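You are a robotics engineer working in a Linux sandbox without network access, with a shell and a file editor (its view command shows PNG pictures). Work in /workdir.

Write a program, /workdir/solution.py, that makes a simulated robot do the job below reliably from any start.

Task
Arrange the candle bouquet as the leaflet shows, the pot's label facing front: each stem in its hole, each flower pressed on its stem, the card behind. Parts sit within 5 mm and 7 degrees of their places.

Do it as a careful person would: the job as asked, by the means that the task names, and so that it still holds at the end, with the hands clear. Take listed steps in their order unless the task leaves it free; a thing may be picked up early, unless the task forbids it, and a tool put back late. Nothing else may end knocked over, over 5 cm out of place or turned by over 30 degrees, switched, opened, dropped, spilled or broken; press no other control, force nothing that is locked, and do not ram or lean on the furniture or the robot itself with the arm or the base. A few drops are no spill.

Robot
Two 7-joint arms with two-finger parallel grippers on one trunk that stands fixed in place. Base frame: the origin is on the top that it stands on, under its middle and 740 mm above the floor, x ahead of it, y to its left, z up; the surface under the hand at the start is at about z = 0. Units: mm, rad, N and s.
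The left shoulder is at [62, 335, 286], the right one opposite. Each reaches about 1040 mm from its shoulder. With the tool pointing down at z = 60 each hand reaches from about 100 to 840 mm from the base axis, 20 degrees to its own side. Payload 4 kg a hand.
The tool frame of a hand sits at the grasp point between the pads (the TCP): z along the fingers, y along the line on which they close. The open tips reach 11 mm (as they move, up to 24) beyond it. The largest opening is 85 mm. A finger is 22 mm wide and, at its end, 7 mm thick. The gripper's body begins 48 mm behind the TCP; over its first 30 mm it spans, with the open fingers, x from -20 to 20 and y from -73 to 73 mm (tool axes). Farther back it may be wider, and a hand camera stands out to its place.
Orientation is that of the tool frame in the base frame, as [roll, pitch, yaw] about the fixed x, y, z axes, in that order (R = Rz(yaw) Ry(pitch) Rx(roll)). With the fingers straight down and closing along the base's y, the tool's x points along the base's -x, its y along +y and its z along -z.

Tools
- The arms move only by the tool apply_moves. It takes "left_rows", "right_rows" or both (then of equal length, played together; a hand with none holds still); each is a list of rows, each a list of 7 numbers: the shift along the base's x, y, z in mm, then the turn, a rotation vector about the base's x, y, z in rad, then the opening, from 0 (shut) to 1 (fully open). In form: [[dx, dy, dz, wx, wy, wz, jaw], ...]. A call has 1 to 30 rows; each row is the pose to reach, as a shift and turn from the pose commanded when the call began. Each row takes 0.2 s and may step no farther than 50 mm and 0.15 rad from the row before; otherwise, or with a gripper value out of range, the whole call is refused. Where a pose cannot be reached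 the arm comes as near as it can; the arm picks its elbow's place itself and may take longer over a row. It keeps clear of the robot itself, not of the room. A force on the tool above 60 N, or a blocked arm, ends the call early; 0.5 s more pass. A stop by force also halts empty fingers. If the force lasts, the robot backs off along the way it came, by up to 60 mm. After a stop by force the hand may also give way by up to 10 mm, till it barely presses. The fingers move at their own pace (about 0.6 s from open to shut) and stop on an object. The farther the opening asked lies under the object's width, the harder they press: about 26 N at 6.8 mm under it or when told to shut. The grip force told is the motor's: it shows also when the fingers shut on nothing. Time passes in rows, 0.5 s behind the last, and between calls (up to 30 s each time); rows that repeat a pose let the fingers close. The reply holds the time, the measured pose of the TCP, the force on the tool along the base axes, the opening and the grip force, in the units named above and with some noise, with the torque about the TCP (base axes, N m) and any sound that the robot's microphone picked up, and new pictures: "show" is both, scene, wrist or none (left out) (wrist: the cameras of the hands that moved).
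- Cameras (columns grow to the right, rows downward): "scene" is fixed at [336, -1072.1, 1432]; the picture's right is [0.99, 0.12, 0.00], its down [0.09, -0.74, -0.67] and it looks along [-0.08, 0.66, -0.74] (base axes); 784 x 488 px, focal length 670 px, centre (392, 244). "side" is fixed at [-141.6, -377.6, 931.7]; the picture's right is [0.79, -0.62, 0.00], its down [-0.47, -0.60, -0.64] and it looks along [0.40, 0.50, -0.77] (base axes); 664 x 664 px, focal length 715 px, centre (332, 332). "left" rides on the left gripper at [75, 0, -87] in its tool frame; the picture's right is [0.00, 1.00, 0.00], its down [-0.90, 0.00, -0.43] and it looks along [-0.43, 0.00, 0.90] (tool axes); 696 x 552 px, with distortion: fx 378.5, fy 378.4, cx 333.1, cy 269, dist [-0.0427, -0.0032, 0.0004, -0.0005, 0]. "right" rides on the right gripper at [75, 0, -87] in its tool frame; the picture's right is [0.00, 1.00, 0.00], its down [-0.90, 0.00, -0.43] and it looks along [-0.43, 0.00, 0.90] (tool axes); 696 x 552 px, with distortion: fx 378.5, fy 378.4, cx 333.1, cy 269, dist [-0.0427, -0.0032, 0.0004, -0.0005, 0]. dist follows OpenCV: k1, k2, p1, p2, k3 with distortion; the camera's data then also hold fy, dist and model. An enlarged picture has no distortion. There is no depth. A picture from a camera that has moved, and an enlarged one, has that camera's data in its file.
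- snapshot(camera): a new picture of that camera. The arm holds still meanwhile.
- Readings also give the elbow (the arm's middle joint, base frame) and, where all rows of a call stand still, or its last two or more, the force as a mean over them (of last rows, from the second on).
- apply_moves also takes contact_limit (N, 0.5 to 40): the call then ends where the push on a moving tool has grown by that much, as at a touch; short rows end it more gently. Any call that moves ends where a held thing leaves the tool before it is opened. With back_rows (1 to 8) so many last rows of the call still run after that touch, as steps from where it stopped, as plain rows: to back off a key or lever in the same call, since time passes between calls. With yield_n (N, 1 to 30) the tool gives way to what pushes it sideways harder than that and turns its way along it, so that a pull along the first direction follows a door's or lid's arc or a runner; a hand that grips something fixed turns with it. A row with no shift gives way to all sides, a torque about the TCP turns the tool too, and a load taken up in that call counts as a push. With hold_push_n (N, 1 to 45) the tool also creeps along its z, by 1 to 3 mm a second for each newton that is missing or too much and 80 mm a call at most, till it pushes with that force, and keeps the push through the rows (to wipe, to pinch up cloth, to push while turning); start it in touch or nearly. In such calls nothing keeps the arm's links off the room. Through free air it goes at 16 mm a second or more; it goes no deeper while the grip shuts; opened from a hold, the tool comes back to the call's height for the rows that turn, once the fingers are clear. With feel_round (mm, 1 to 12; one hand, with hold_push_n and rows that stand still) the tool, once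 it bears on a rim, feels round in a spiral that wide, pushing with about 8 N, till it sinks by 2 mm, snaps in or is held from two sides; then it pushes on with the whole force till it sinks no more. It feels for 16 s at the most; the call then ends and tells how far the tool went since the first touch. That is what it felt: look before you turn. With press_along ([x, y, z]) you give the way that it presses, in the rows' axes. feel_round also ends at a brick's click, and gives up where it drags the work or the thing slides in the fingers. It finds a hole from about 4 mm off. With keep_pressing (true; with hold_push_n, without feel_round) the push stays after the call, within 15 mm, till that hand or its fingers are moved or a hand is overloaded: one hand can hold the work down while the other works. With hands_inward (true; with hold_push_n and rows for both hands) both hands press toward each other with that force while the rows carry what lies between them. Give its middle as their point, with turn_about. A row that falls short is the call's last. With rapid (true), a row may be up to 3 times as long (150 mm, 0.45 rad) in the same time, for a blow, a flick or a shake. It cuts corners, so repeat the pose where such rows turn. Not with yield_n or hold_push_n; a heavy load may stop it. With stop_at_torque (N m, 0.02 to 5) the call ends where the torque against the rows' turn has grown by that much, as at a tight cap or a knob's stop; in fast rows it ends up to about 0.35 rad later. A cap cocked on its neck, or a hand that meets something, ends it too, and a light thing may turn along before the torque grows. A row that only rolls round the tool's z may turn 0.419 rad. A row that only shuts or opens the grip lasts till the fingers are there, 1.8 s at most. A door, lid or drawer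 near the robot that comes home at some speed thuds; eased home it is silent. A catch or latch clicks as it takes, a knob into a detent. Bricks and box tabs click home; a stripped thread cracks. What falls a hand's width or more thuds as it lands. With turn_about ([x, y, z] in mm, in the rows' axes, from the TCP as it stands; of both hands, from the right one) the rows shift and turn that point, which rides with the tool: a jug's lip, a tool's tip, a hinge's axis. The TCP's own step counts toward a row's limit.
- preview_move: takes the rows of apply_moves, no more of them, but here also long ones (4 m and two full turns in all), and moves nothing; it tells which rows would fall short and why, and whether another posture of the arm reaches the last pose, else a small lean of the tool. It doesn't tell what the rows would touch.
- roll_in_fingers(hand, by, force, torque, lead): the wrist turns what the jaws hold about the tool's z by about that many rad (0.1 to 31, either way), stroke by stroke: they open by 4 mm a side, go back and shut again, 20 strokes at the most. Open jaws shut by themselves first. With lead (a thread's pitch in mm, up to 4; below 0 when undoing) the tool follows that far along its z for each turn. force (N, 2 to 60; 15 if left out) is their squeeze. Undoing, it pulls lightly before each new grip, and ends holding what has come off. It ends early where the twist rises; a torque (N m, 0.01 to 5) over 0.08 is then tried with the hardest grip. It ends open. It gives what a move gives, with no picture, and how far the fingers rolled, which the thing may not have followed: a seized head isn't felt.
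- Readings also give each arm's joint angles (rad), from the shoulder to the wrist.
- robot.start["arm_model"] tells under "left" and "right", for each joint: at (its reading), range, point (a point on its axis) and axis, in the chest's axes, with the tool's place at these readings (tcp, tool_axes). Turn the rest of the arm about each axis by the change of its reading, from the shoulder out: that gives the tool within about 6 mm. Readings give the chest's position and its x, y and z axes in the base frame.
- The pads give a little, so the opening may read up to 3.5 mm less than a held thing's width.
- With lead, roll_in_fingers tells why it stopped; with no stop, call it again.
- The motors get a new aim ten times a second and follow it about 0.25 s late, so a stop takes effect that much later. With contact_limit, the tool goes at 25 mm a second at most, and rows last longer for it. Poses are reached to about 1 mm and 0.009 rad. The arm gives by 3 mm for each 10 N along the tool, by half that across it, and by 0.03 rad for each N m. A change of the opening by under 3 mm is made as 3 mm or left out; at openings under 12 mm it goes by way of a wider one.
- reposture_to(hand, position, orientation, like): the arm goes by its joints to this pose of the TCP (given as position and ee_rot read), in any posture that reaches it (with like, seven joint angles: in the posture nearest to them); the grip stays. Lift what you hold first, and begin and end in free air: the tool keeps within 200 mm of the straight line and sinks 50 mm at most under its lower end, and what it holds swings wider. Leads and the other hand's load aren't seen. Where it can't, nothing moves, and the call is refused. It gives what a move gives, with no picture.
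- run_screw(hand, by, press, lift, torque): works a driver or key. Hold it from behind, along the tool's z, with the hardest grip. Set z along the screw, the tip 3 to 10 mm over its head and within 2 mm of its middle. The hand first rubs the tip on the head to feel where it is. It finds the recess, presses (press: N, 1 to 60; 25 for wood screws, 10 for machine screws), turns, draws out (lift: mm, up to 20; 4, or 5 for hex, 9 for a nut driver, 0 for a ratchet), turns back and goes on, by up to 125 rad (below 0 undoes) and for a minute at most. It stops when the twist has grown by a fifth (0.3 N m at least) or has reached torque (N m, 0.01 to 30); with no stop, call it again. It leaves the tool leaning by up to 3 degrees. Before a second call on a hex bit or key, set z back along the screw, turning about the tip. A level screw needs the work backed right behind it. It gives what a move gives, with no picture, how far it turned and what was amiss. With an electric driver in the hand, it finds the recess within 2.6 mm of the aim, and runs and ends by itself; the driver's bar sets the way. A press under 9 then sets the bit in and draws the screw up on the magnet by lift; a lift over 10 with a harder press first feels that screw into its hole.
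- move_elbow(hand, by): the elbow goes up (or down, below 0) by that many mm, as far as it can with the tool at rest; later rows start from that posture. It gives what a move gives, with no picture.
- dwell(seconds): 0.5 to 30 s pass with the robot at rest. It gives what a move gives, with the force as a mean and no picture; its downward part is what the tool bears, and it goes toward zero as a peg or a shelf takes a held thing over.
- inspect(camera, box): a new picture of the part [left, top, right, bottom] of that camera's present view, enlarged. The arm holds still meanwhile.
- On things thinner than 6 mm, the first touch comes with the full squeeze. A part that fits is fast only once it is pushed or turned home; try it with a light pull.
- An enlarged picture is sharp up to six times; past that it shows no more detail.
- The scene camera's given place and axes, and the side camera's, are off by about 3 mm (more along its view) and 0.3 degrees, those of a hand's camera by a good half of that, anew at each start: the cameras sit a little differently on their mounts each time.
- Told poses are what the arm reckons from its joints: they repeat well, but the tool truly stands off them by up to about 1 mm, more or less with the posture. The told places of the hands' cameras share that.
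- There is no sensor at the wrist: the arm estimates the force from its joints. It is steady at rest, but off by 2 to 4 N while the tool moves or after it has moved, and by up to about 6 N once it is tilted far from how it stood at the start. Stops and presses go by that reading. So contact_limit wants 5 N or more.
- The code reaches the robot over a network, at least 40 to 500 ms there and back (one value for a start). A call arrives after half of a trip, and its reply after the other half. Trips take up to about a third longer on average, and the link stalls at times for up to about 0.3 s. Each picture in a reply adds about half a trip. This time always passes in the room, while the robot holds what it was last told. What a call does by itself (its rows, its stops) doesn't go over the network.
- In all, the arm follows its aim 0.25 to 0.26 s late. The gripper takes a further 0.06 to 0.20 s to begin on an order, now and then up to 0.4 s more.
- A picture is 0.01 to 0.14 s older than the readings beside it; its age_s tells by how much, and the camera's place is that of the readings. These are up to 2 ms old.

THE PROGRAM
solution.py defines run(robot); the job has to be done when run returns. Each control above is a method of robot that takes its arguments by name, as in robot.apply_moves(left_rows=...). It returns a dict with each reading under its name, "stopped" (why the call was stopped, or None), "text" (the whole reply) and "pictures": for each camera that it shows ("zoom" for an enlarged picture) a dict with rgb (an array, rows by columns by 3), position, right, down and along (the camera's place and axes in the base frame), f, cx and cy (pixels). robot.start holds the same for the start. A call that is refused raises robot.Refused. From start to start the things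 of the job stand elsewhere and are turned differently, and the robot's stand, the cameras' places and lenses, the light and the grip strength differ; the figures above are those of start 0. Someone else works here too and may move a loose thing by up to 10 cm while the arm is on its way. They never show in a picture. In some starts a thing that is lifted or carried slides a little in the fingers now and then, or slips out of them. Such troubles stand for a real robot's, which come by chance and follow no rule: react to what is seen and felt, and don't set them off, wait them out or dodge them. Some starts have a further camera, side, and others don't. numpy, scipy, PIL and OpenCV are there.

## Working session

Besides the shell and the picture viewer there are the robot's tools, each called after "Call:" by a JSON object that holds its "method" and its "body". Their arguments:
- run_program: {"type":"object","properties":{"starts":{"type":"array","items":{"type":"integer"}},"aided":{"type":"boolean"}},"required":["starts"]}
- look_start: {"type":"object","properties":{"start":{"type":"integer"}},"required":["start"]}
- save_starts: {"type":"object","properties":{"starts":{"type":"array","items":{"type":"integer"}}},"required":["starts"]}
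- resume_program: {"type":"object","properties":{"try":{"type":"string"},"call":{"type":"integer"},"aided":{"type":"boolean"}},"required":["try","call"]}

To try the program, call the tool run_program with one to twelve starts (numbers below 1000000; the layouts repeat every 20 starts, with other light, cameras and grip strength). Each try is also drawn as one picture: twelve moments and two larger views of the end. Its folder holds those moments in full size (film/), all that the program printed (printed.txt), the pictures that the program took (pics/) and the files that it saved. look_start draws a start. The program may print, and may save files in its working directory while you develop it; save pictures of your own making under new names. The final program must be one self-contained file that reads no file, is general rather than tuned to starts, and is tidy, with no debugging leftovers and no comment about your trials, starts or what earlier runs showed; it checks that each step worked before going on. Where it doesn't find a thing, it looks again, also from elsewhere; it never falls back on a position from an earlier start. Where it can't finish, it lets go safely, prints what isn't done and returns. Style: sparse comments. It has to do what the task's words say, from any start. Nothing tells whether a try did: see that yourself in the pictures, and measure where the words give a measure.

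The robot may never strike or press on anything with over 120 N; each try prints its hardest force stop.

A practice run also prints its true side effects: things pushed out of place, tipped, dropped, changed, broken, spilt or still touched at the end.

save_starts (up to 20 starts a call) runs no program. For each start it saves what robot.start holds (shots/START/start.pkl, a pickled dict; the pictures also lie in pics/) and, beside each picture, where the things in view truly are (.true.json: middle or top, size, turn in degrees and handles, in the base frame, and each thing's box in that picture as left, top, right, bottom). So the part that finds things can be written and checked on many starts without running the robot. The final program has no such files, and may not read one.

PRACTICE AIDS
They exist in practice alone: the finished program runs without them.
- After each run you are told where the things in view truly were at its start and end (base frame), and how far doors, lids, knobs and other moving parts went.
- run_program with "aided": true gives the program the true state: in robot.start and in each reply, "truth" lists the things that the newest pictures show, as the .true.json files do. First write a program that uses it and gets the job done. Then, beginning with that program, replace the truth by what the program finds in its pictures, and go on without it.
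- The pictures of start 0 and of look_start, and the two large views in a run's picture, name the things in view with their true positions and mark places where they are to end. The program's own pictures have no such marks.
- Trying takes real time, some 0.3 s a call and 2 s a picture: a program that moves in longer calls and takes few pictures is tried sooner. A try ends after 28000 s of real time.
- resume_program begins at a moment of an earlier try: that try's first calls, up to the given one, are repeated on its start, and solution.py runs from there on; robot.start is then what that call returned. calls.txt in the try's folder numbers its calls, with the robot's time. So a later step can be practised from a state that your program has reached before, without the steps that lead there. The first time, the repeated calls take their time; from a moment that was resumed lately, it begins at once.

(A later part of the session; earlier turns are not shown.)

Call:
{"method": "run_program", "body": {"starts": [36,37,38,39], "aided": true}}

```text
start 36: the program ran to its end; ended at 1738 s after 720 calls; force stops 0; side effects: none; picture: runs/021_start36/film.png
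truly, at the start (base frame, mm): long stem middle [438.0, 120.0, 78.0], turned -90.0 degrees; medium stem middle [339.0, 121.0, 63.0], turned -90.0 degrees; medium stem middle [389.0, 121.0, 63.0], turned -90.0 degrees; short stem middle [240.0, 120.0, 48.0], turned -90.0 degrees; short stem middle [190.0, 120.0, 48.0], turned -90.0 degrees; short stem middle [290.0, 120.0, 48.0], turned -90.0 degrees; card pick middle [317.0, 228.0, 98.0], turned -90.0 degrees; wax rose middle [315.0, -370.0, 49.0], turned -90.0 degrees; wax tulip middle [410.0, -370.0, 51.0], turned -90.0 degrees; wax tulip middle [220.0, -275.0, 51.0], turned -90.0 degrees; wax daisy middle [220.0, -370.0, 45.0], turned -90.0 degrees; wax rose middle [410.0, -275.0, 49.0], turned -90.0 degrees; wax daisy middle [315.0, -275.0, 45.0], turned -90.0 degrees; bouquet leaflet middle [585.0, -70.0, 133.0], turned -90.0 degrees; flower pot middle [315.0, -70.0, 44.0], turned -90.0 degrees; pale work board middle [315.0, -70.0, 19.0], turned -90.0 degrees
truly, at the end (base frame, mm): long stem middle [375.0, -210.0, 16.0], turned 130.0 degrees; medium stem middle [342.0, -22.0, 88.0], turned -78.0 degrees; medium stem middle [342.0, -119.0, 88.0], turned -83.0 degrees; short stem middle [259.0, -70.0, 73.0], turned -105.0 degrees; short stem middle [287.0, -119.0, 73.0], turned -103.0 degrees; short stem middle [287.0, -22.0, 73.0], turned -118.0 degrees; card pick middle [321.0, 229.0, 97.0], turned -90.0 degrees; wax rose middle [315.0, -370.0, 49.0], turned -90.0 degrees; wax tulip middle [340.0, -120.0, 154.0], turned -83.0 degrees; wax tulip middle [340.0, -24.0, 154.0], turned -86.0 degrees; wax daisy middle [288.0, -120.0, 118.0], turned -90.0 degrees; wax rose middle [258.0, -68.0, 122.0],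 turned -85.0 degrees; wax daisy middle [288.0, -22.0, 118.0], turned -90.0 degrees
DROP ('short', 2) 0.43 [203 hover] short stem at hole 2: it slipped out of the fingers
DROP ('long', 6) 0.90 [660 hover] long stem at hole 6: it slipped out of the fingers
[831 set_down] long stem at hole 6: it slipped out of the fingers
[964 insert] long stem at hole 6: it slipped out of the fingers
[1120 hover] long stem at hole 6: it has to be taken another way
[1272 pick] long stem at hole 6: it had to be pushed free
[1431 hover] long stem at hole 6: it has to be taken another way
[1597 hover] long stem at hole 6: it has to be taken another way
[1738 hover] long stem at hole 6: it has to be taken another way
Not done: long stem at hole 6, rose at hole 6, card at hole 0
t 1738.1 pics 185 cpu 431 MB 413

start 37: the program ran to its end; ended at 1247 s after 434 calls; force stops 0; side effects: none; picture: runs/021_start37/film.png
truly, at the start (base frame, mm): long stem middle [438.0, 120.0, 78.0], turned -90.0 degrees; medium stem middle [339.0, 121.0, 63.0], turned -90.0 degrees; medium stem middle [389.0, 121.0, 63.0], turned -90.0 degrees; short stem middle [240.0, 120.0, 48.0], turned -90.0 degrees; short stem middle [190.0, 120.0, 48.0], turned -90.0 degrees; short stem middle [290.0, 120.0, 48.0], turned -90.0 degrees; card pick middle [317.0, 228.0, 98.0], turned -90.0 degrees; wax rose middle [315.0, -370.0, 49.0], turned -90.0 degrees; wax tulip middle [410.0, -370.0, 51.0], turned -90.0 degrees; wax tulip middle [220.0, -275.0, 51.0], turned -90.0 degrees; wax daisy middle [220.0, -370.0, 45.0], turned -90.0 degrees; wax rose middle [410.0, -275.0, 49.0], turned -90.0 degrees; wax daisy middle [315.0, -275.0, 45.0], turned -90.0 degrees; bouquet leaflet middle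 [585.0, -70.0, 133.0], turned -90.0 degrees; flower pot middle [315.0, -70.0, 44.0], turned -90.0 degrees; pale work board middle [315.0, -70.0, 19.0], turned -90.0 degrees
truly, at the end (base frame, mm): long stem middle [438.0, 120.0, 78.0], turned -90.0 degrees; medium stem middle [339.0, 121.0, 63.0], turned -90.0 degrees; medium stem middle [389.0, 121.0, 63.0], turned -90.0 degrees; short stem middle [392.0, -191.0, 16.0], turned -50.0 degrees; short stem middle [190.0, 120.0, 48.0], turned -90.0 degrees; short stem middle [290.0, 120.0, 48.0], turned -90.0 degrees; card pick middle [319.0, 229.0, 98.0], turned -91.0 degrees; wax rose middle [315.0, -370.0, 49.0], turned -90.0 degrees; wax tulip middle [410.0, -370.0, 51.0], turned -90.0 degrees; wax tulip middle [220.0, -275.0, 51.0], turned -90.0 degrees; wax daisy middle [220.0, -370.0, 45.0], turned -90.0 degrees; wax rose middle [410.0, -275.0, 49.0], turned -90.0 degrees; wax daisy middle [315.0, -275.0, 45.0], turned -90.0 degrees
DROP ('short', 3) 0.12 [186 hover] short stem at hole 3: it slipped out of the fingers
[333 hover] short stem at hole 3: it has to be taken another way
[486 hover] short stem at hole 3: it has to be taken another way
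[631 take] short stem at hole 3: the fingers missed it
[785 set_down] short stem at hole 3: it slipped out of the fingers
[950 hover] short stem at hole 3: it has to be taken another way
[1092 take] short stem at hole 3: the fingers hit something
[1240 take] short stem at hole 3: the fingers hit something
Not done: short stem at hole 3, short stem at hole 2, short stem at hole 4, rose at hole 3, daisy at hole 2, daisy at hole 4, medium stem at hole 1, medium stem at hole 5, tulip at hole 1, tulip at hole 5, long stem at hole 6, rose at hole 6, card at hole 0
t 1247.0 pics 126 cpu 357 MB 419

start 38: the program ran to its end; ended at 1297 s after 370 calls; force stops 0; side effects: none; picture: runs/021_start38/film.png
truly, at the start (base frame, mm): long stem middle [438.0, 120.0, 78.0], turned -90.0 degrees; medium stem middle [339.0, 121.0, 63.0], turned -90.0 degrees; medium stem middle [389.0, 121.0, 63.0], turned -90.0 degrees; short stem middle [240.0, 120.0, 48.0], turned -90.0 degrees; short stem middle [190.0, 120.0, 48.0], turned -90.0 degrees; short stem middle [290.0, 120.0, 48.0], turned -90.0 degrees; card pick middle [317.0, 228.0, 98.0], turned -90.0 degrees; wax rose middle [315.0, -370.0, 49.0], turned -90.0 degrees; wax tulip middle [410.0, -370.0, 51.0], turned -90.0 degrees; wax tulip middle [220.0, -275.0, 51.0], turned -90.0 degrees; wax daisy middle [220.0, -370.0, 45.0], turned -90.0 degrees; wax rose middle [410.0, -275.0, 49.0], turned -90.0 degrees; wax daisy middle [315.0, -275.0, 45.0], turned -90.0 degrees; flower pot middle [315.0, -70.0, 44.0], turned -90.0 degrees; pale work board middle [315.0, -70.0, 19.0], turned -90.0 degrees; bouquet leaflet middle [585.0, -70.0, 133.0], turned -90.0 degrees
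truly, at the end (base frame, mm): long stem middle [438.0, 120.0, 78.0], turned -90.0 degrees; medium stem middle [339.0, 121.0, 63.0], turned -90.0 degrees; medium stem middle [389.0, 121.0, 63.0], turned -90.0 degrees; short stem middle [259.0, -70.0, 73.0], turned -90.0 degrees; short stem middle [190.0, 120.0, 48.0], turned -90.0 degrees; short stem middle [266.0, 5.0, 16.0], turned -65.0 degrees; card pick middle [318.0, 228.0, 98.0], turned -90.0 degrees; wax rose middle [315.0, -370.0, 49.0], turned -90.0 degrees; wax tulip middle [410.0, -370.0, 51.0], turned -90.0 degrees; wax tulip middle [220.0, -275.0, 51.0], turned -90.0 degrees; wax daisy middle [220.0, -370.0, 45.0], turned -90.0 degrees; wax rose middle [410.0, -275.0, 49.0], turned -90.0 degrees; wax daisy middle [315.0, -275.0, 45.0], turned -90.0 degrees
DROP ('short', 2) 0.65 [204 hover] short stem at hole 2: it slipped out of the fingers
[344 push_free] short stem at hole 2: it cannot be reached
[503 push_free] short stem at hole 2: it cannot be reached
[659 push_free] short stem at hole 2: it cannot be reached
[824 push_free] short stem at hole 2: it cannot be reached
[983 push_free] short stem at hole 2: it cannot be reached
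[1143 push_free] short stem at hole 2: it cannot be reached
[1297 push_free] short stem at hole 2: it cannot be reached
Not done: short stem at hole 2, short stem at hole 4, rose at hole 3, daisy at hole 2, daisy at hole 4, medium stem at hole 1, medium stem at hole 5, tulip at hole 1, tulip at hole 5, long stem at hole 6, rose at hole 6, card at hole 0
t 1296.9 pics 123 cpu 1306 MB 419

start 39: the program ran to its end; ended at 2367 s after 832 calls; force stops 0; side effects: none; picture: runs/021_start39/film.png
truly, at the start (base frame, mm): long stem middle [438.0, 120.0, 78.0], turned -90.0 degrees; medium stem middle [339.0, 121.0, 63.0], turned -90.0 degrees; medium stem middle [389.0, 121.0, 63.0], turned -90.0 degrees; short stem middle [240.0, 120.0, 48.0], turned -90.0 degrees; short stem middle [190.0, 120.0, 48.0], turned -90.0 degrees; short stem middle [290.0, 120.0, 48.0], turned -90.0 degrees; card pick middle [317.0, 228.0, 98.0], turned -90.0 degrees; wax rose middle [315.0, -370.0, 49.0], turned -90.0 degrees; wax tulip middle [410.0, -370.0, 51.0], turned -90.0 degrees; wax tulip middle [220.0, -275.0, 51.0], turned -90.0 degrees; wax daisy middle [220.0, -370.0, 45.0], turned -90.0 degrees; wax rose middle [410.0, -275.0, 49.0], turned -90.0 degrees; wax daisy middle [315.0, -275.0, 45.0], turned -90.0 degrees; flower pot middle [315.0, -70.0, 44.0], turned -90.0 degrees; bouquet leaflet middle [585.0, -70.0, 133.0], turned -90.0 degrees; pale work board middle [315.0, -70.0, 19.0], turned -90.0 degrees
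truly, at the end (base frame, mm): long stem middle [438.0, 120.0, 78.0], turned -90.0 degrees; medium stem middle [418.0, 182.0, 16.0], turned 62.0 degrees; medium stem middle [343.0, -22.0, 88.0], turned -107.0 degrees; short stem middle [258.0, -70.0, 73.0], turned -88.0 degrees; short stem middle [287.0, -119.0, 73.0], turned -100.0 degrees; short stem middle [287.0, -21.0, 73.0], turned -91.0 degrees; card pick middle [321.0, 229.0, 97.0], turned -91.0 degrees; wax rose middle [315.0, -370.0, 49.0], turned -90.0 degrees; wax tulip middle [410.0, -370.0, 51.0], turned -90.0 degrees; wax tulip middle [220.0, -275.0, 51.0], turned -90.0 degrees; wax daisy middle [289.0, -120.0, 118.0], turned -88.0 degrees; wax rose middle [257.0, -70.0, 122.0], turned -93.0 degrees; wax daisy middle [286.0, -20.0, 118.0], turned -90.0 degrees
DROP ('medium', 1) 0.18 [415 hover] medium stem at hole 1: it slipped out of the fingers
[579 take] medium stem at hole 1: the fingers hit something
[760 hover] medium stem at hole 1: it has to be taken another way
[933 hover] medium stem at hole 1: it has to be taken another way
[1085 take] medium stem at hole 1: the fingers missed it
DROP ('medium', 5) 0.34 [1294 set_down] medium stem at hole 5: it slipped out of the fingers
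[1483 hover] medium stem at hole 5: it has to be taken another way
[1662 hover] medium stem at hole 5: it has to be taken another way
[1795 take] medium stem at hole 5: the fingers missed it
[1945 take] medium stem at hole 5: the fingers missed it
[2074 take] medium stem at hole 5: the fingers missed it
[2208 take] medium stem at hole 5: it is not where it was
[2359 take] medium stem at hole 5: the fingers missed it
Not done: medium stem at hole 5, tulip at hole 1, tulip at hole 5, long stem at hole 6, rose at hole 6, card at hole 0
t 2366.6 pics 232 cpu 552 MB 414
```

```bash
cd /workdir/runs/021_start37; ls; grep -v '^ *[0-9.]* *\. ' log.txt | awk '$1>180' | cut -c1-210 | grep -v 'fit look_closely\|fit find_fallen\|cand' | head -90
```

```text
calls.txt
film
film.png
log.txt
pics
printed.txt
rec.pkl
solution.py
 182.0 DROP ('short', 3) at [249.9  65.2  77.5]
 185.8 MISHAP in hover it slipped out of the fingers
 185.8 withdraw []
 191.6 recover []
 191.6 find_pot []
 195.9 face_front []
 195.9 find_label []
 208.4   fit track_pot pot pic [24] moved [1.  0.5 1.5] tilt 0.0 match 99 err [ 0.5 -0.  28.6] 0 0.4s
 208.4 find_fallen ['short']
 208.4 overview []
 248.8   hunt short pics [25, 26, 27, 28, 29, 30] 6.2s truth [([246.0, 92.0, 34.0], 56), ([190.0, 120.0, 48.0], 0), ([290.0, 120.0, 48.0], 0)]
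 248.8 look_closely []
 289.4   hunt short pics [31, 32, 33, 34] 4.4s truth [([246.0, 92.0, 34.0], 56), ([190.0, 120.0, 48.0], 0), ([290.0, 120.0, 48.0], 0)]
 289.4 do [('short', 3)]
 289.4 pick [('short', 3)]
 289.4 take ['left']
 310.7   fit take short pic [35] moved [ 0.1 -0.1 -0.1] tilt 56.8 match 66 err [ 0.1  0.3 -1.1] 56 0.2s
 315.6 insert ['left', ('short', 3)]
 316.9 hover ['left', ('short', 3)]
 316.9 set_down ['left']
 325.9 withdraw []
 333.0 MISHAP in hover it has to be taken another way
 333.0 withdraw []
 333.0 recover []
 333.0 find_pot []
 336.8 face_front []
 336.8 find_label []
 347.9   fit track_pot pot pic [39] moved [-0.5  0.9  0.1] tilt 0.0 match 99 err [ 0.5  0.4 28.8] 0 0.4s
 347.9 find_fallen ['short']
 347.9 overview []
 388.3   hunt short pics [40, 41, 42, 43, 44, 45] 5.8s truth [([396.0, 52.0, 16.0], 90), ([190.0, 120.0, 48.0], 0), ([290.0, 120.0, 48.0], 0)]
 388.3 look_closely []
 435.9   hunt short pics [46, 47, 48, 49] 4.0s truth [([396.0, 52.0, 16.0], 90), ([190.0, 120.0, 48.0], 0), ([290.0, 120.0, 48.0], 0)]
 435.9 do [('short', 3)]
 435.9 pick [('short', 3)]
 460.0 take ['left']
 466.6   fit take short pic [50] moved [-0.5 -0.5  0.1] tilt 90.1 match 67 err [ 0.2  0.  -0.1] 90 0.2s
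 471.3 insert ['left', ('short', 3)]
 472.7 hover ['left', ('short', 3)]
 472.7 set_down ['left']
 478.6 withdraw []
 485.7 MISHAP in hover it has to be taken another way
 485.7 withdraw []
 485.7 recover []
 485.7 find_pot []
 490.8 face_front []
 490.8 find_label []
 502.6   fit track_pot pot pic [54] moved [0.8 0.7 0. ] tilt 0.0 match 98 err [ 0.3  0.2 28.8] 0 0.4s
 502.6 find_fallen ['short']
 502.6 overview []
 546.7   hunt short pics [55, 56, 57, 58, 59, 60] 6.8s truth [([398.0, 50.0, 16.0], 90), ([190.0, 120.0, 48.0], 0), ([290.0, 120.0, 48.0], 0)]
 546.7 look_closely []
 597.0   hunt short pics [61, 62, 63, 64] 3.9s truth [([398.0, 50.0, 16.0], 90), ([190.0, 120.0, 48.0], 0), ([290.0, 120.0, 48.0], 0)]
 597.0 do [('short', 3)]
 597.0 pick [('short', 3)]
 618.4 take ['left']
 625.1   fit take short pic [65] moved [-0.4 -0.1  0. ] tilt 90.5 match 69 err [ 0.3 -0.4 -0.2] 90 0.2s
 631.0 MISHAP in take the fingers missed it
 631.0 withdraw []
 640.5 recover []
 640.5 find_pot []
 644.0 face_front []
 644.0 find_label []
 655.8   fit track_pot pot pic [69] moved [-0.7  1.1 -0.2] tilt 0.0 match 99 err [ 0.3  0.6 28.6] 0 0.4s
 655.8 find_fallen ['short']
 655.8 overview []
 704.2   hunt short pics [70, 71, 72, 73, 74, 75] 6.3s truth [([391.0, 53.0, 16.0], 90), ([190.0, 120.0, 48.0], 0), ([290.0, 120.0, 48.0], 0)]
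 704.2 look_closely []
 741.8   hunt short pics [76, 77, 78, 79] 4.2s truth [([391.0, 53.0, 16.0], 90), ([190.0, 120.0, 48.0], 0), ([290.0, 120.0, 48.0], 0)]
 741.8 do [('short', 3)]
 741.8 pick [('short', 3)]
 765.0 take ['left']
 771.1   fit take short pic [80] moved [-0.1 -0.4  0.1] tilt 90.4 match 77 err [ 0.5  0.1 -0.2] 90 0.2s
 777.2 insert ['left', ('short', 3)]
 778.6 hover ['left', ('short', 3)]
 778.6 set_down ['left']
 785.2 MISHAP in set_down it slipped out of the fingers
 785.2 withdraw []
 792.6 recover []
 792.6 find_pot []
 797.0 face_front []
 797.0 find_label []
 809.0   fit track_pot pot pic [84] moved [0.9 0.8 0.1] tilt 0.0 match 99 err [ 0.4  0.3 28.8] 0 0.4s
 809.0 find_fallen ['short']
 809.0 overview []
 851.0   hunt short pics [85, 86, 87, 88, 89, 90] 6.2s truth [([381.0, 47.0, 16.0], 90), ([190.0, 120.0, 48.0], 0), ([290.0, 120.0, 48.0], 0)]
 851.0 look_closely []
 893.9   hunt short pics [91, 92, 93, 94] 3.9s truth [([381.0, 47.0, 16.0], 90), ([190.0, 120.0, 48.0], 0), ([290.0, 120.0, 48.0], 0)]
 893.9 do [('short', 3)]
 893.9 pick [('short', 3)]
```

```bash
cd /workdir/runs/021_start37; awk '$1>455 && $1<486 || $1>615 && $1<634 || $1>764&&$1<787' log.txt | cut -c1-190
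```

```text
 460.0     . l 16 [360.6 259.4 390.1] F [ 0.9 -1.  -0.9] g 85.1 0.2 q [ 0.3 -0.   0.1  1.6  0.   1.5 -0.2] 
 460.0 take ['left']
 465.9     . l 16 [391.8  29.3 109.3] F [-0.2 -0.4 -0.1] g 26.7 0.0 q [ 0.3  0.6 -0.3  1.8 -0.2  0.8  1.3] 
 466.6     . l 1 [392.3  29.6  89.1] F [0.6 0.1 0.6] g 26.7 0.1 q [ 0.3  0.7 -0.3  1.8 -0.2  0.7  1.3] 
 466.6   fit take short pic [50] moved [-0.5 -0.5  0.1] tilt 90.1 match 67 err [ 0.2  0.  -0.1] 90 0.2s
 467.8     . l 1 [392.   29.8  70.2] F [0.3 0.2 0.8] g 26.7 0.0 q [ 0.3  0.7 -0.3  1.8 -0.2  0.7  1.3] 
 469.9     . l 7 [393.   29.4  40.6] F [1.2 0.3 6.8] g 26.7 0.2 q [ 0.3  0.8 -0.3  1.8 -0.2  0.6  1.3] 
 471.3     . l 3 [394.6  29.4  40.1] F [ 2.7 -0.9  2.9] g 6.9 44.0 q [ 0.3  0.8 -0.3  1.8 -0.2  0.6  1.3] 
 471.3 insert ['left', ('short', 3)]
 472.7     . l 4 [394.6  29.6  77. ] F [ 1.8 -0.8  0.3] g 6.9 44.1 q [ 0.3  0.7 -0.3  1.8 -0.2  0.7  1.3] 
 472.7 hover ['left', ('short', 3)]
 472.7 set_down ['left']
 474.7     . l 5 [381.3  26.   66.1] F [ 2.2 -1.1 -0.4] g 6.9 44.4 q [ 0.7  0.6 -0.1  1.8  0.1  0.7  1.2] 
 477.1     . l 9 [381.1  25.6  41.8] F [ 1.4 -2.5  0.4] g 6.9 43.8 q [ 0.7  0.7 -0.1  1.9  0.1  0.6  1.2] 
 478.6     . l 3 [381.1  25.6  41.7] F [ 1.1 -2.3 -0.3] g 26.7 0.0 q [ 0.7  0.7 -0.1  1.9  0.1  0.6  1.2] 
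 478.6 withdraw []
 481.6     . l 12 [380.6  25.8 273.7] F [ 0.5 -0.8  0. ] g 26.7 0.0 q [ 0.6  0.4 -0.2  1.5  0.1  1.2  1.3] 
 485.7     . l 17 [360.7 259.6 390.1] F [ 1.7 -2.1 -0.1] g 26.7 0.0 q [ 0.4 -0.   0.2  1.6 -0.   1.5 -0.2] 
 485.7 MISHAP in hover it has to be taken another way
 485.7 withdraw []
 485.7 recover []
 485.7 find_pot []
 618.4     . l 7 [358.6 259.5 390.4] F [ 1.1 -1.5 -0.6] g 85.1 0.0 q [ 0.9 -0.   0.6  1.6  0.   1.5 -0.3] 
 618.4 take ['left']
 625.1     . l 19 [387.6  30.3  89.8] F [0.5 0.4 0.3] g 26.7 0.1 q [ 0.7  0.7  0.2  1.7 -0.5  1.   1.9] 
 625.1   fit take short pic [65] moved [-0.4 -0.1  0. ] tilt 90.5 match 69 err [ 0.3 -0.4 -0.2] 90 0.2s
 626.2     . l 1 [387.3  30.6  69.8] F [ 0.6  0.2 -1.1] g 26.7 0.1 q [ 0.7  0.7  0.2  1.7 -0.5  1.   1.9] 
 628.6     . l 7 [388.   30.1  41.5] F [ 0.6 -1.4  2.1] g 26.7 0.0 q [ 0.7  0.8  0.2  1.7 -0.5  0.9  2. ] ['stopped in row 7 (left hand): the force on the tool changed by as much']
 629.4     . l 1 [388.3  30.1  41.5] F [ 1.6 -2.   1. ] g 26.7 0.1 q [ 0.7  0.8  0.2  1.7 -0.5  0.9  2. ] 
 631.0     . l 3 [388.7  30.1  44.5] F [3.1 0.4 6. ] g 0.0 36.3 q [ 0.7  0.8  0.2  1.7 -0.5  0.9  2. ] 
 631.0 MISHAP in take the fingers missed it
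 631.0 withdraw []
 632.8     . l 3 [388.7  30.2  44.8] F [ 2.  -0.2  0.2] g 15.8 0.1 q [ 0.7  0.8  0.2  1.7 -0.5  0.9  1.9] 
 765.0     . l 15 [360.6 260.  389.9] F [ 1.3 -1.9 -0.9] g 85.1 0.1 q [ 0.4 -0.   0.1  1.6  0.   1.5 -0.2] 
 765.0 take ['left']
 771.1     . l 19 [379.6  33.4  88.1] F [1.8 0.1 0. ] g 27.1 0.0 q [ 0.4  0.6 -0.3  1.8 -0.2  0.7  1.7] 
 771.1   fit take short pic [80] moved [-0.1 -0.4  0.1] tilt 90.4 match 77 err [ 0.5  0.1 -0.2] 90 0.2s
 772.5     . l 1 [379.2  34.4  68.8] F [-0.1 -1.4 -0.6] g 27.1 0.0 q [ 0.4  0.7 -0.3  1.8 -0.2  0.7  1.7] 
 774.8     . l 7 [379.8  34.   40. ] F [ 1.3 -0.4  1.1] g 27.1 0.0 q [ 0.4  0.7 -0.3  1.9 -0.2  0.6  1.7] ['stopped in row 7 (left hand): the force on the tool changed by as much']
 775.6     . l 1 [379.6  34.1  40. ] F [ 1.1 -0.3  1. ] g 27.1 0.0 q [ 0.4  0.7 -0.3  1.9 -0.2  0.6  1.7] 
 777.2     . l 3 [379.5  33.9  40.7] F [ 0.7 -0.1  0.9] g 6.9 44.1 q [ 0.4  0.7 -0.3  1.9 -0.2  0.6  1.7] 
 777.2 insert ['left', ('short', 3)]
 778.6     . l 4 [378.9  34.7  76.3] F [ 2.  -1.   0.9] g 6.9 44.1 q [ 0.4  0.7 -0.3  1.8 -0.2  0.7  1.7] 
 778.6 hover ['left', ('short', 3)]
 778.6 set_down ['left']
 782.5     . l 14 [415.9  30.3  65.8] F [ 0.7 -0.8 -0.8] g 6.9 44.4 q [ 0.9  0.7  0.4  1.8 -0.3  0.7  0.3] 
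 785.2     . l 9 [415.5  29.6  43.2] F [ 0.3 -0.5  1. ] g 0.0 33.0 q [ 0.9  0.7  0.3  1.8 -0.4  0.7  0.3] ['stopped in row 9 (left hand): the held thing left the tool; the comman']
 785.2 MISHAP in set_down it slipped out of the fingers
 785.2 withdraw []
 786.8     . l 3 [415.5  29.6  43.2] F [ 0.8 -0.5  0.2] g 15.8 0.1 q [ 0.9  0.7  0.3  1.8 -0.4  0.7  0.3] 
```

View /workdir/runs/021_start37/film.png

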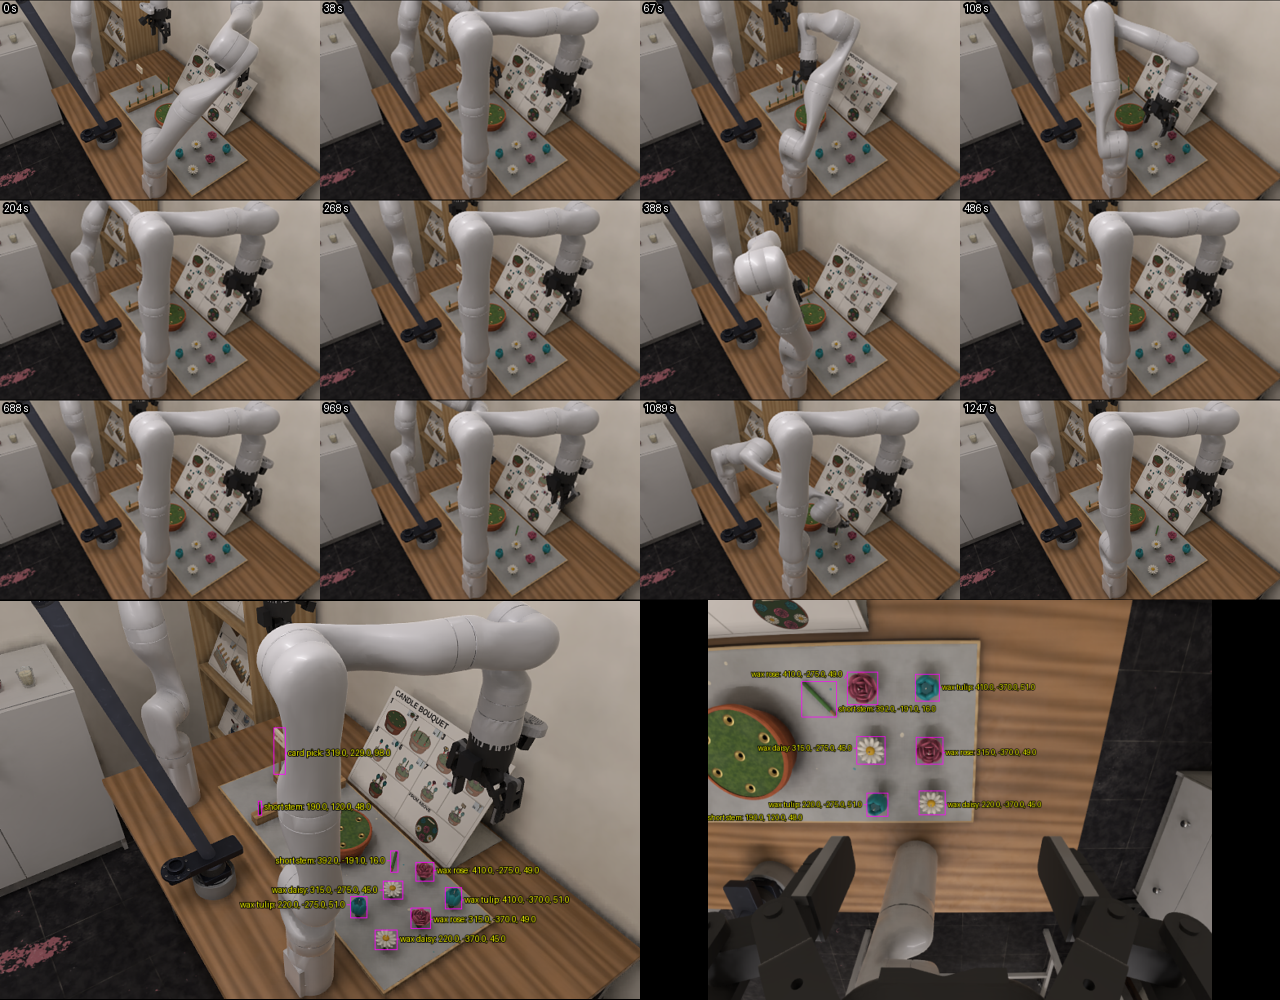

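```bash
cd /workdir/runs/; grep -v '^ *[0-9.]* *\. ' 021_start38/log.txt | awk '$1>200 && $1<350' | cut -c1-170 | grep -v 'fit find_fallen' | tail -22; ls 021_start38/pics | sed -n '60,75p' | tr '\n' ' '; cat ../dev/h4.py
```

```text
 320.8   fit look_closely short pic [35, 36, 37, 38] moved [ 7.7  5.8 10.9] tilt 90.3 match 78 err [-0.4 -0.2  0.6] 90 0.6s
 320.8   fit look_closely short pic [35, 36, 37, 38] moved [ 2.3  2.9 -7.7] tilt 90.3 match 79 err [-0.4 -0.2  0.5] 90 0.6s
 320.8   fit look_closely short pic [35, 36, 37, 38] moved [ 2.  -3.1  4.2] tilt 46.8 match 38 err [ -7.6  -4.7 -21.5] 90 0.6s
 320.8   fit look_closely short pic [35, 36, 37, 38] moved [17.7  9.8 14.9] tilt 73.1 match 51 err [-2.7 -0.7 -6.5] 90 0.6s
 320.8   fit look_closely short pic [35, 36, 37, 38] moved [-0.4  4.5 -4.1] tilt 31.7 match 34 err [-15.7  -3.6 -26.9] 90 0.6s
 320.8   fit look_closely short pic [35, 36, 37, 38] moved [ 2.2  0.6 19.6] tilt 80.5 match 59 err [-0.8 -0.  -4.9] 90 0.6s
 320.8   fit look_closely short pic [35, 36, 37, 38] moved [-2.3  0.8 11.3] tilt 90.2 match 78 err [-0.4 -0.2  0.6] 90 0.6s
 320.8   fit look_closely short pic [35, 36, 37, 38] moved [-0.7  2.8 -2. ] tilt 13.2 match 27 err [9.9 3.9 5.4] 90 0.6s
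 320.8   fit look_closely short pic [35, 36, 37, 38] moved [10.   6.6  8.6] tilt 86.5 match 69 err [-0.8 -0.3 -0.8] 90 0.6s
 320.8   fit look_closely short pic [35, 36, 37, 38] moved [ 8.7  6.8 -5.7] tilt 114.1 match 38 err [-4.7 -2.2 -4.8] 90 0.6s
 320.8   fit look_closely short pic [35, 36, 37, 38] moved [8.2 6.8 2.3] tilt 70.3 match 35 err [0.9 1.3 7.4] 90 0.6s
 320.8   fit look_closely short pic [35, 36, 37, 38] moved [ 0.1 -0.  -0.3] tilt 90.3 match 79 err [-0.4 -0.2  0.6] 90 0.6s
 320.8   fit look_closely short pic [35, 36, 37, 38] moved [-0.   0.1  0.1] tilt 90.3 match 78 err [-0.4 -0.1  0.6] 90 0.6s
 320.8   fit look_closely short pic [35, 36, 37, 38] moved [-0.  -0.  -0.1] tilt 90.3 match 79 err [-0.4 -0.2  0.5] 90 0.6s
 320.8   fit look_closely short pic [35, 36, 37, 38] moved [-0. -0.  0.] tilt 90.3 match 78 err [-0.4 -0.2  0.6] 90 0.6s
 320.8 do [('short', 2)]
 320.8 pick [('short', 2)]
 344.2 push_free []
 344.2 MISHAP in push_free it cannot be reached
 344.2 withdraw []
 344.2 recover []
 344.2 find_pot []
108_left.png 111_right.json 111_right.png 118_zoom.json 118_zoom.png 119_zoom.json 119_zoom.png 122_zoom.json 122_zoom.png 126_zoom.json 126_zoom.png 128_zoom.json 128_zoom.png 132_zoom.json 132_zoom.png 135_zoom.json import sys,time; sys.path.insert(0,'dev')
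from rec import *
from scipy.spatial.transform import Rotation
from multiprocessing import Pool
class Rb: start=pickle.load(open('shots/0/start.pkl','rb'))
def job(c):
    j=M.Job(Rb); T=[thing(t) for t in c['things']]; j.pot=thing(c['pot']); j.board=c['board']; j.floor=j.board[2]
    j.fixtures=[t for t in T if t.kind in('post','rack','peg')]
    slope = M.grid([0], np.arange(-330, 330, 15), np.arange(0, 290, 10)); j.fence=j.board+slope + slope[:, 2:] * [.7, 0, 0] + [163, 0, 0]
    for t in map(thing,c['parts']):
        if M.norm((t.p-j.pot.p)[:2])<70:
            hole=M.norm(j.pot.world(M.HOLES)[:,:2]-t.p[:2]).argmin(); j.note((t.kind,hole),t)
        else: j.loose.append(t)
    for a in j.arms:
        j.home[a]=(np.array([max(j.pot.p[0] + 45, 340), j.pot.p[1] + 330 * a.side, 390]),M.tool(180))
        a.readings[a.name+'_position']=j.home[a][0]; a.readings[a.name+'_ee_rot']=Rotation.from_matrix(M.tool(180)).as_euler('xyz'); a.aim=a.pose
    return j
def one(x):
    s,c,p=x; j=job(c); part=thing(p); j.loose.append(part); step=[t for t in M.STEPS if t[0]==part.kind and t not in j.placed][0]
    for t in M.STEPS[:M.STEPS.index(step)]:
        if t not in j.placed and M.norm(part.middle-j.pot.p)>85: j.note(t,j.seat(t))
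    t0=time.process_time(); out=[]
    for a in sorted(j.arms,key=lambda a:a.side*(j.pot.p[1]-part.p[1])):
        r=j.picking(a,part,j.seat(step)); cost,pose=r[:2]
        out.append('%s %5.1f'%(a.name[0],cost)+(' t%2.0f g%3.0f h%3.0f'%(M.angle(pose[1][:,2],-M.UP),M.angle(pose[1][:,2],-part.axis),part.local(pose[0])[2]) if pose else ' '*14))
    if all('inf' in o for o in out):
        for a in j.arms:
            cost,st=j.pushing(a,part); out.append('push %.1f %s'%(cost,st and (st[1].round(),round(M.angle(st[0][1][:,2],-M.UP)))))
    return f"{s:5}{part.kind:7}{c['truth']['tilt']:4} {str((part.middle-j.board).round().astype(int)):17} {' | '.join(out)} {time.process_time()-t0:.0f}s"
if __name__=='__main__':
    C=sorted(pickle.load(open('dev/cases.pkl','rb')),key=lambda x:x[1]['kind'])
    with Pool(2) as p: print('\n'.join(p.map(one,C,1)))
```

```bash
cd /workdir/runs/; python3 - <<'E'
from PIL import Image
import glob
fs=sorted(glob.glob('021_start38/pics/*.png'),key=lambda f:int(f.split('/')[-1].split('_')[0]))
im=Image.new('RGB',(1200,480))
for i,n in enumerate((35,36,37)):
    im.paste(Image.open(fs[n+0]).resize((400,317)),(400*i,0))
im.crop((0,0,1200,317)).save('../dev/m.png'); print(len(fs), fs[:6])
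E
```

```text
127 ['021_start38/pics/000_scene.png', '021_start38/pics/000_left.png', '021_start38/pics/000_right.png', '021_start38/pics/000_side.png', '021_start38/pics/007_left.png', '021_start38/pics/008_right.png']
```

View /workdir/dev/m.png

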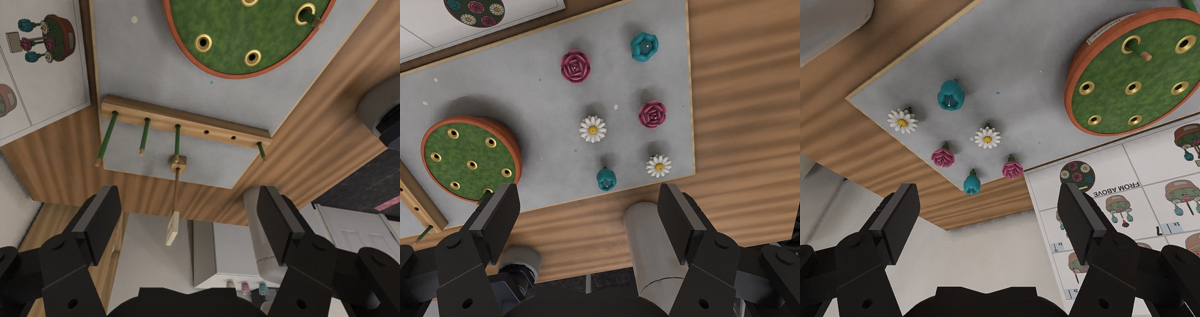

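```bash
cd /workdir/runs/; python3 - <<'E'
from PIL import Image
import glob
fs=sorted(glob.glob('021_start38/pics/*.png'),key=lambda f:int(f.split('/')[-1].split('_')[0]))
im=Image.new('RGB',(1200,240))
for i,n in enumerate((35,36,37,38)):
    im.paste(Image.open(fs[n+4]).resize((300,240)),(300*i,0))
im.save('../dev/m.png')
E
```

```text
(no output)
```

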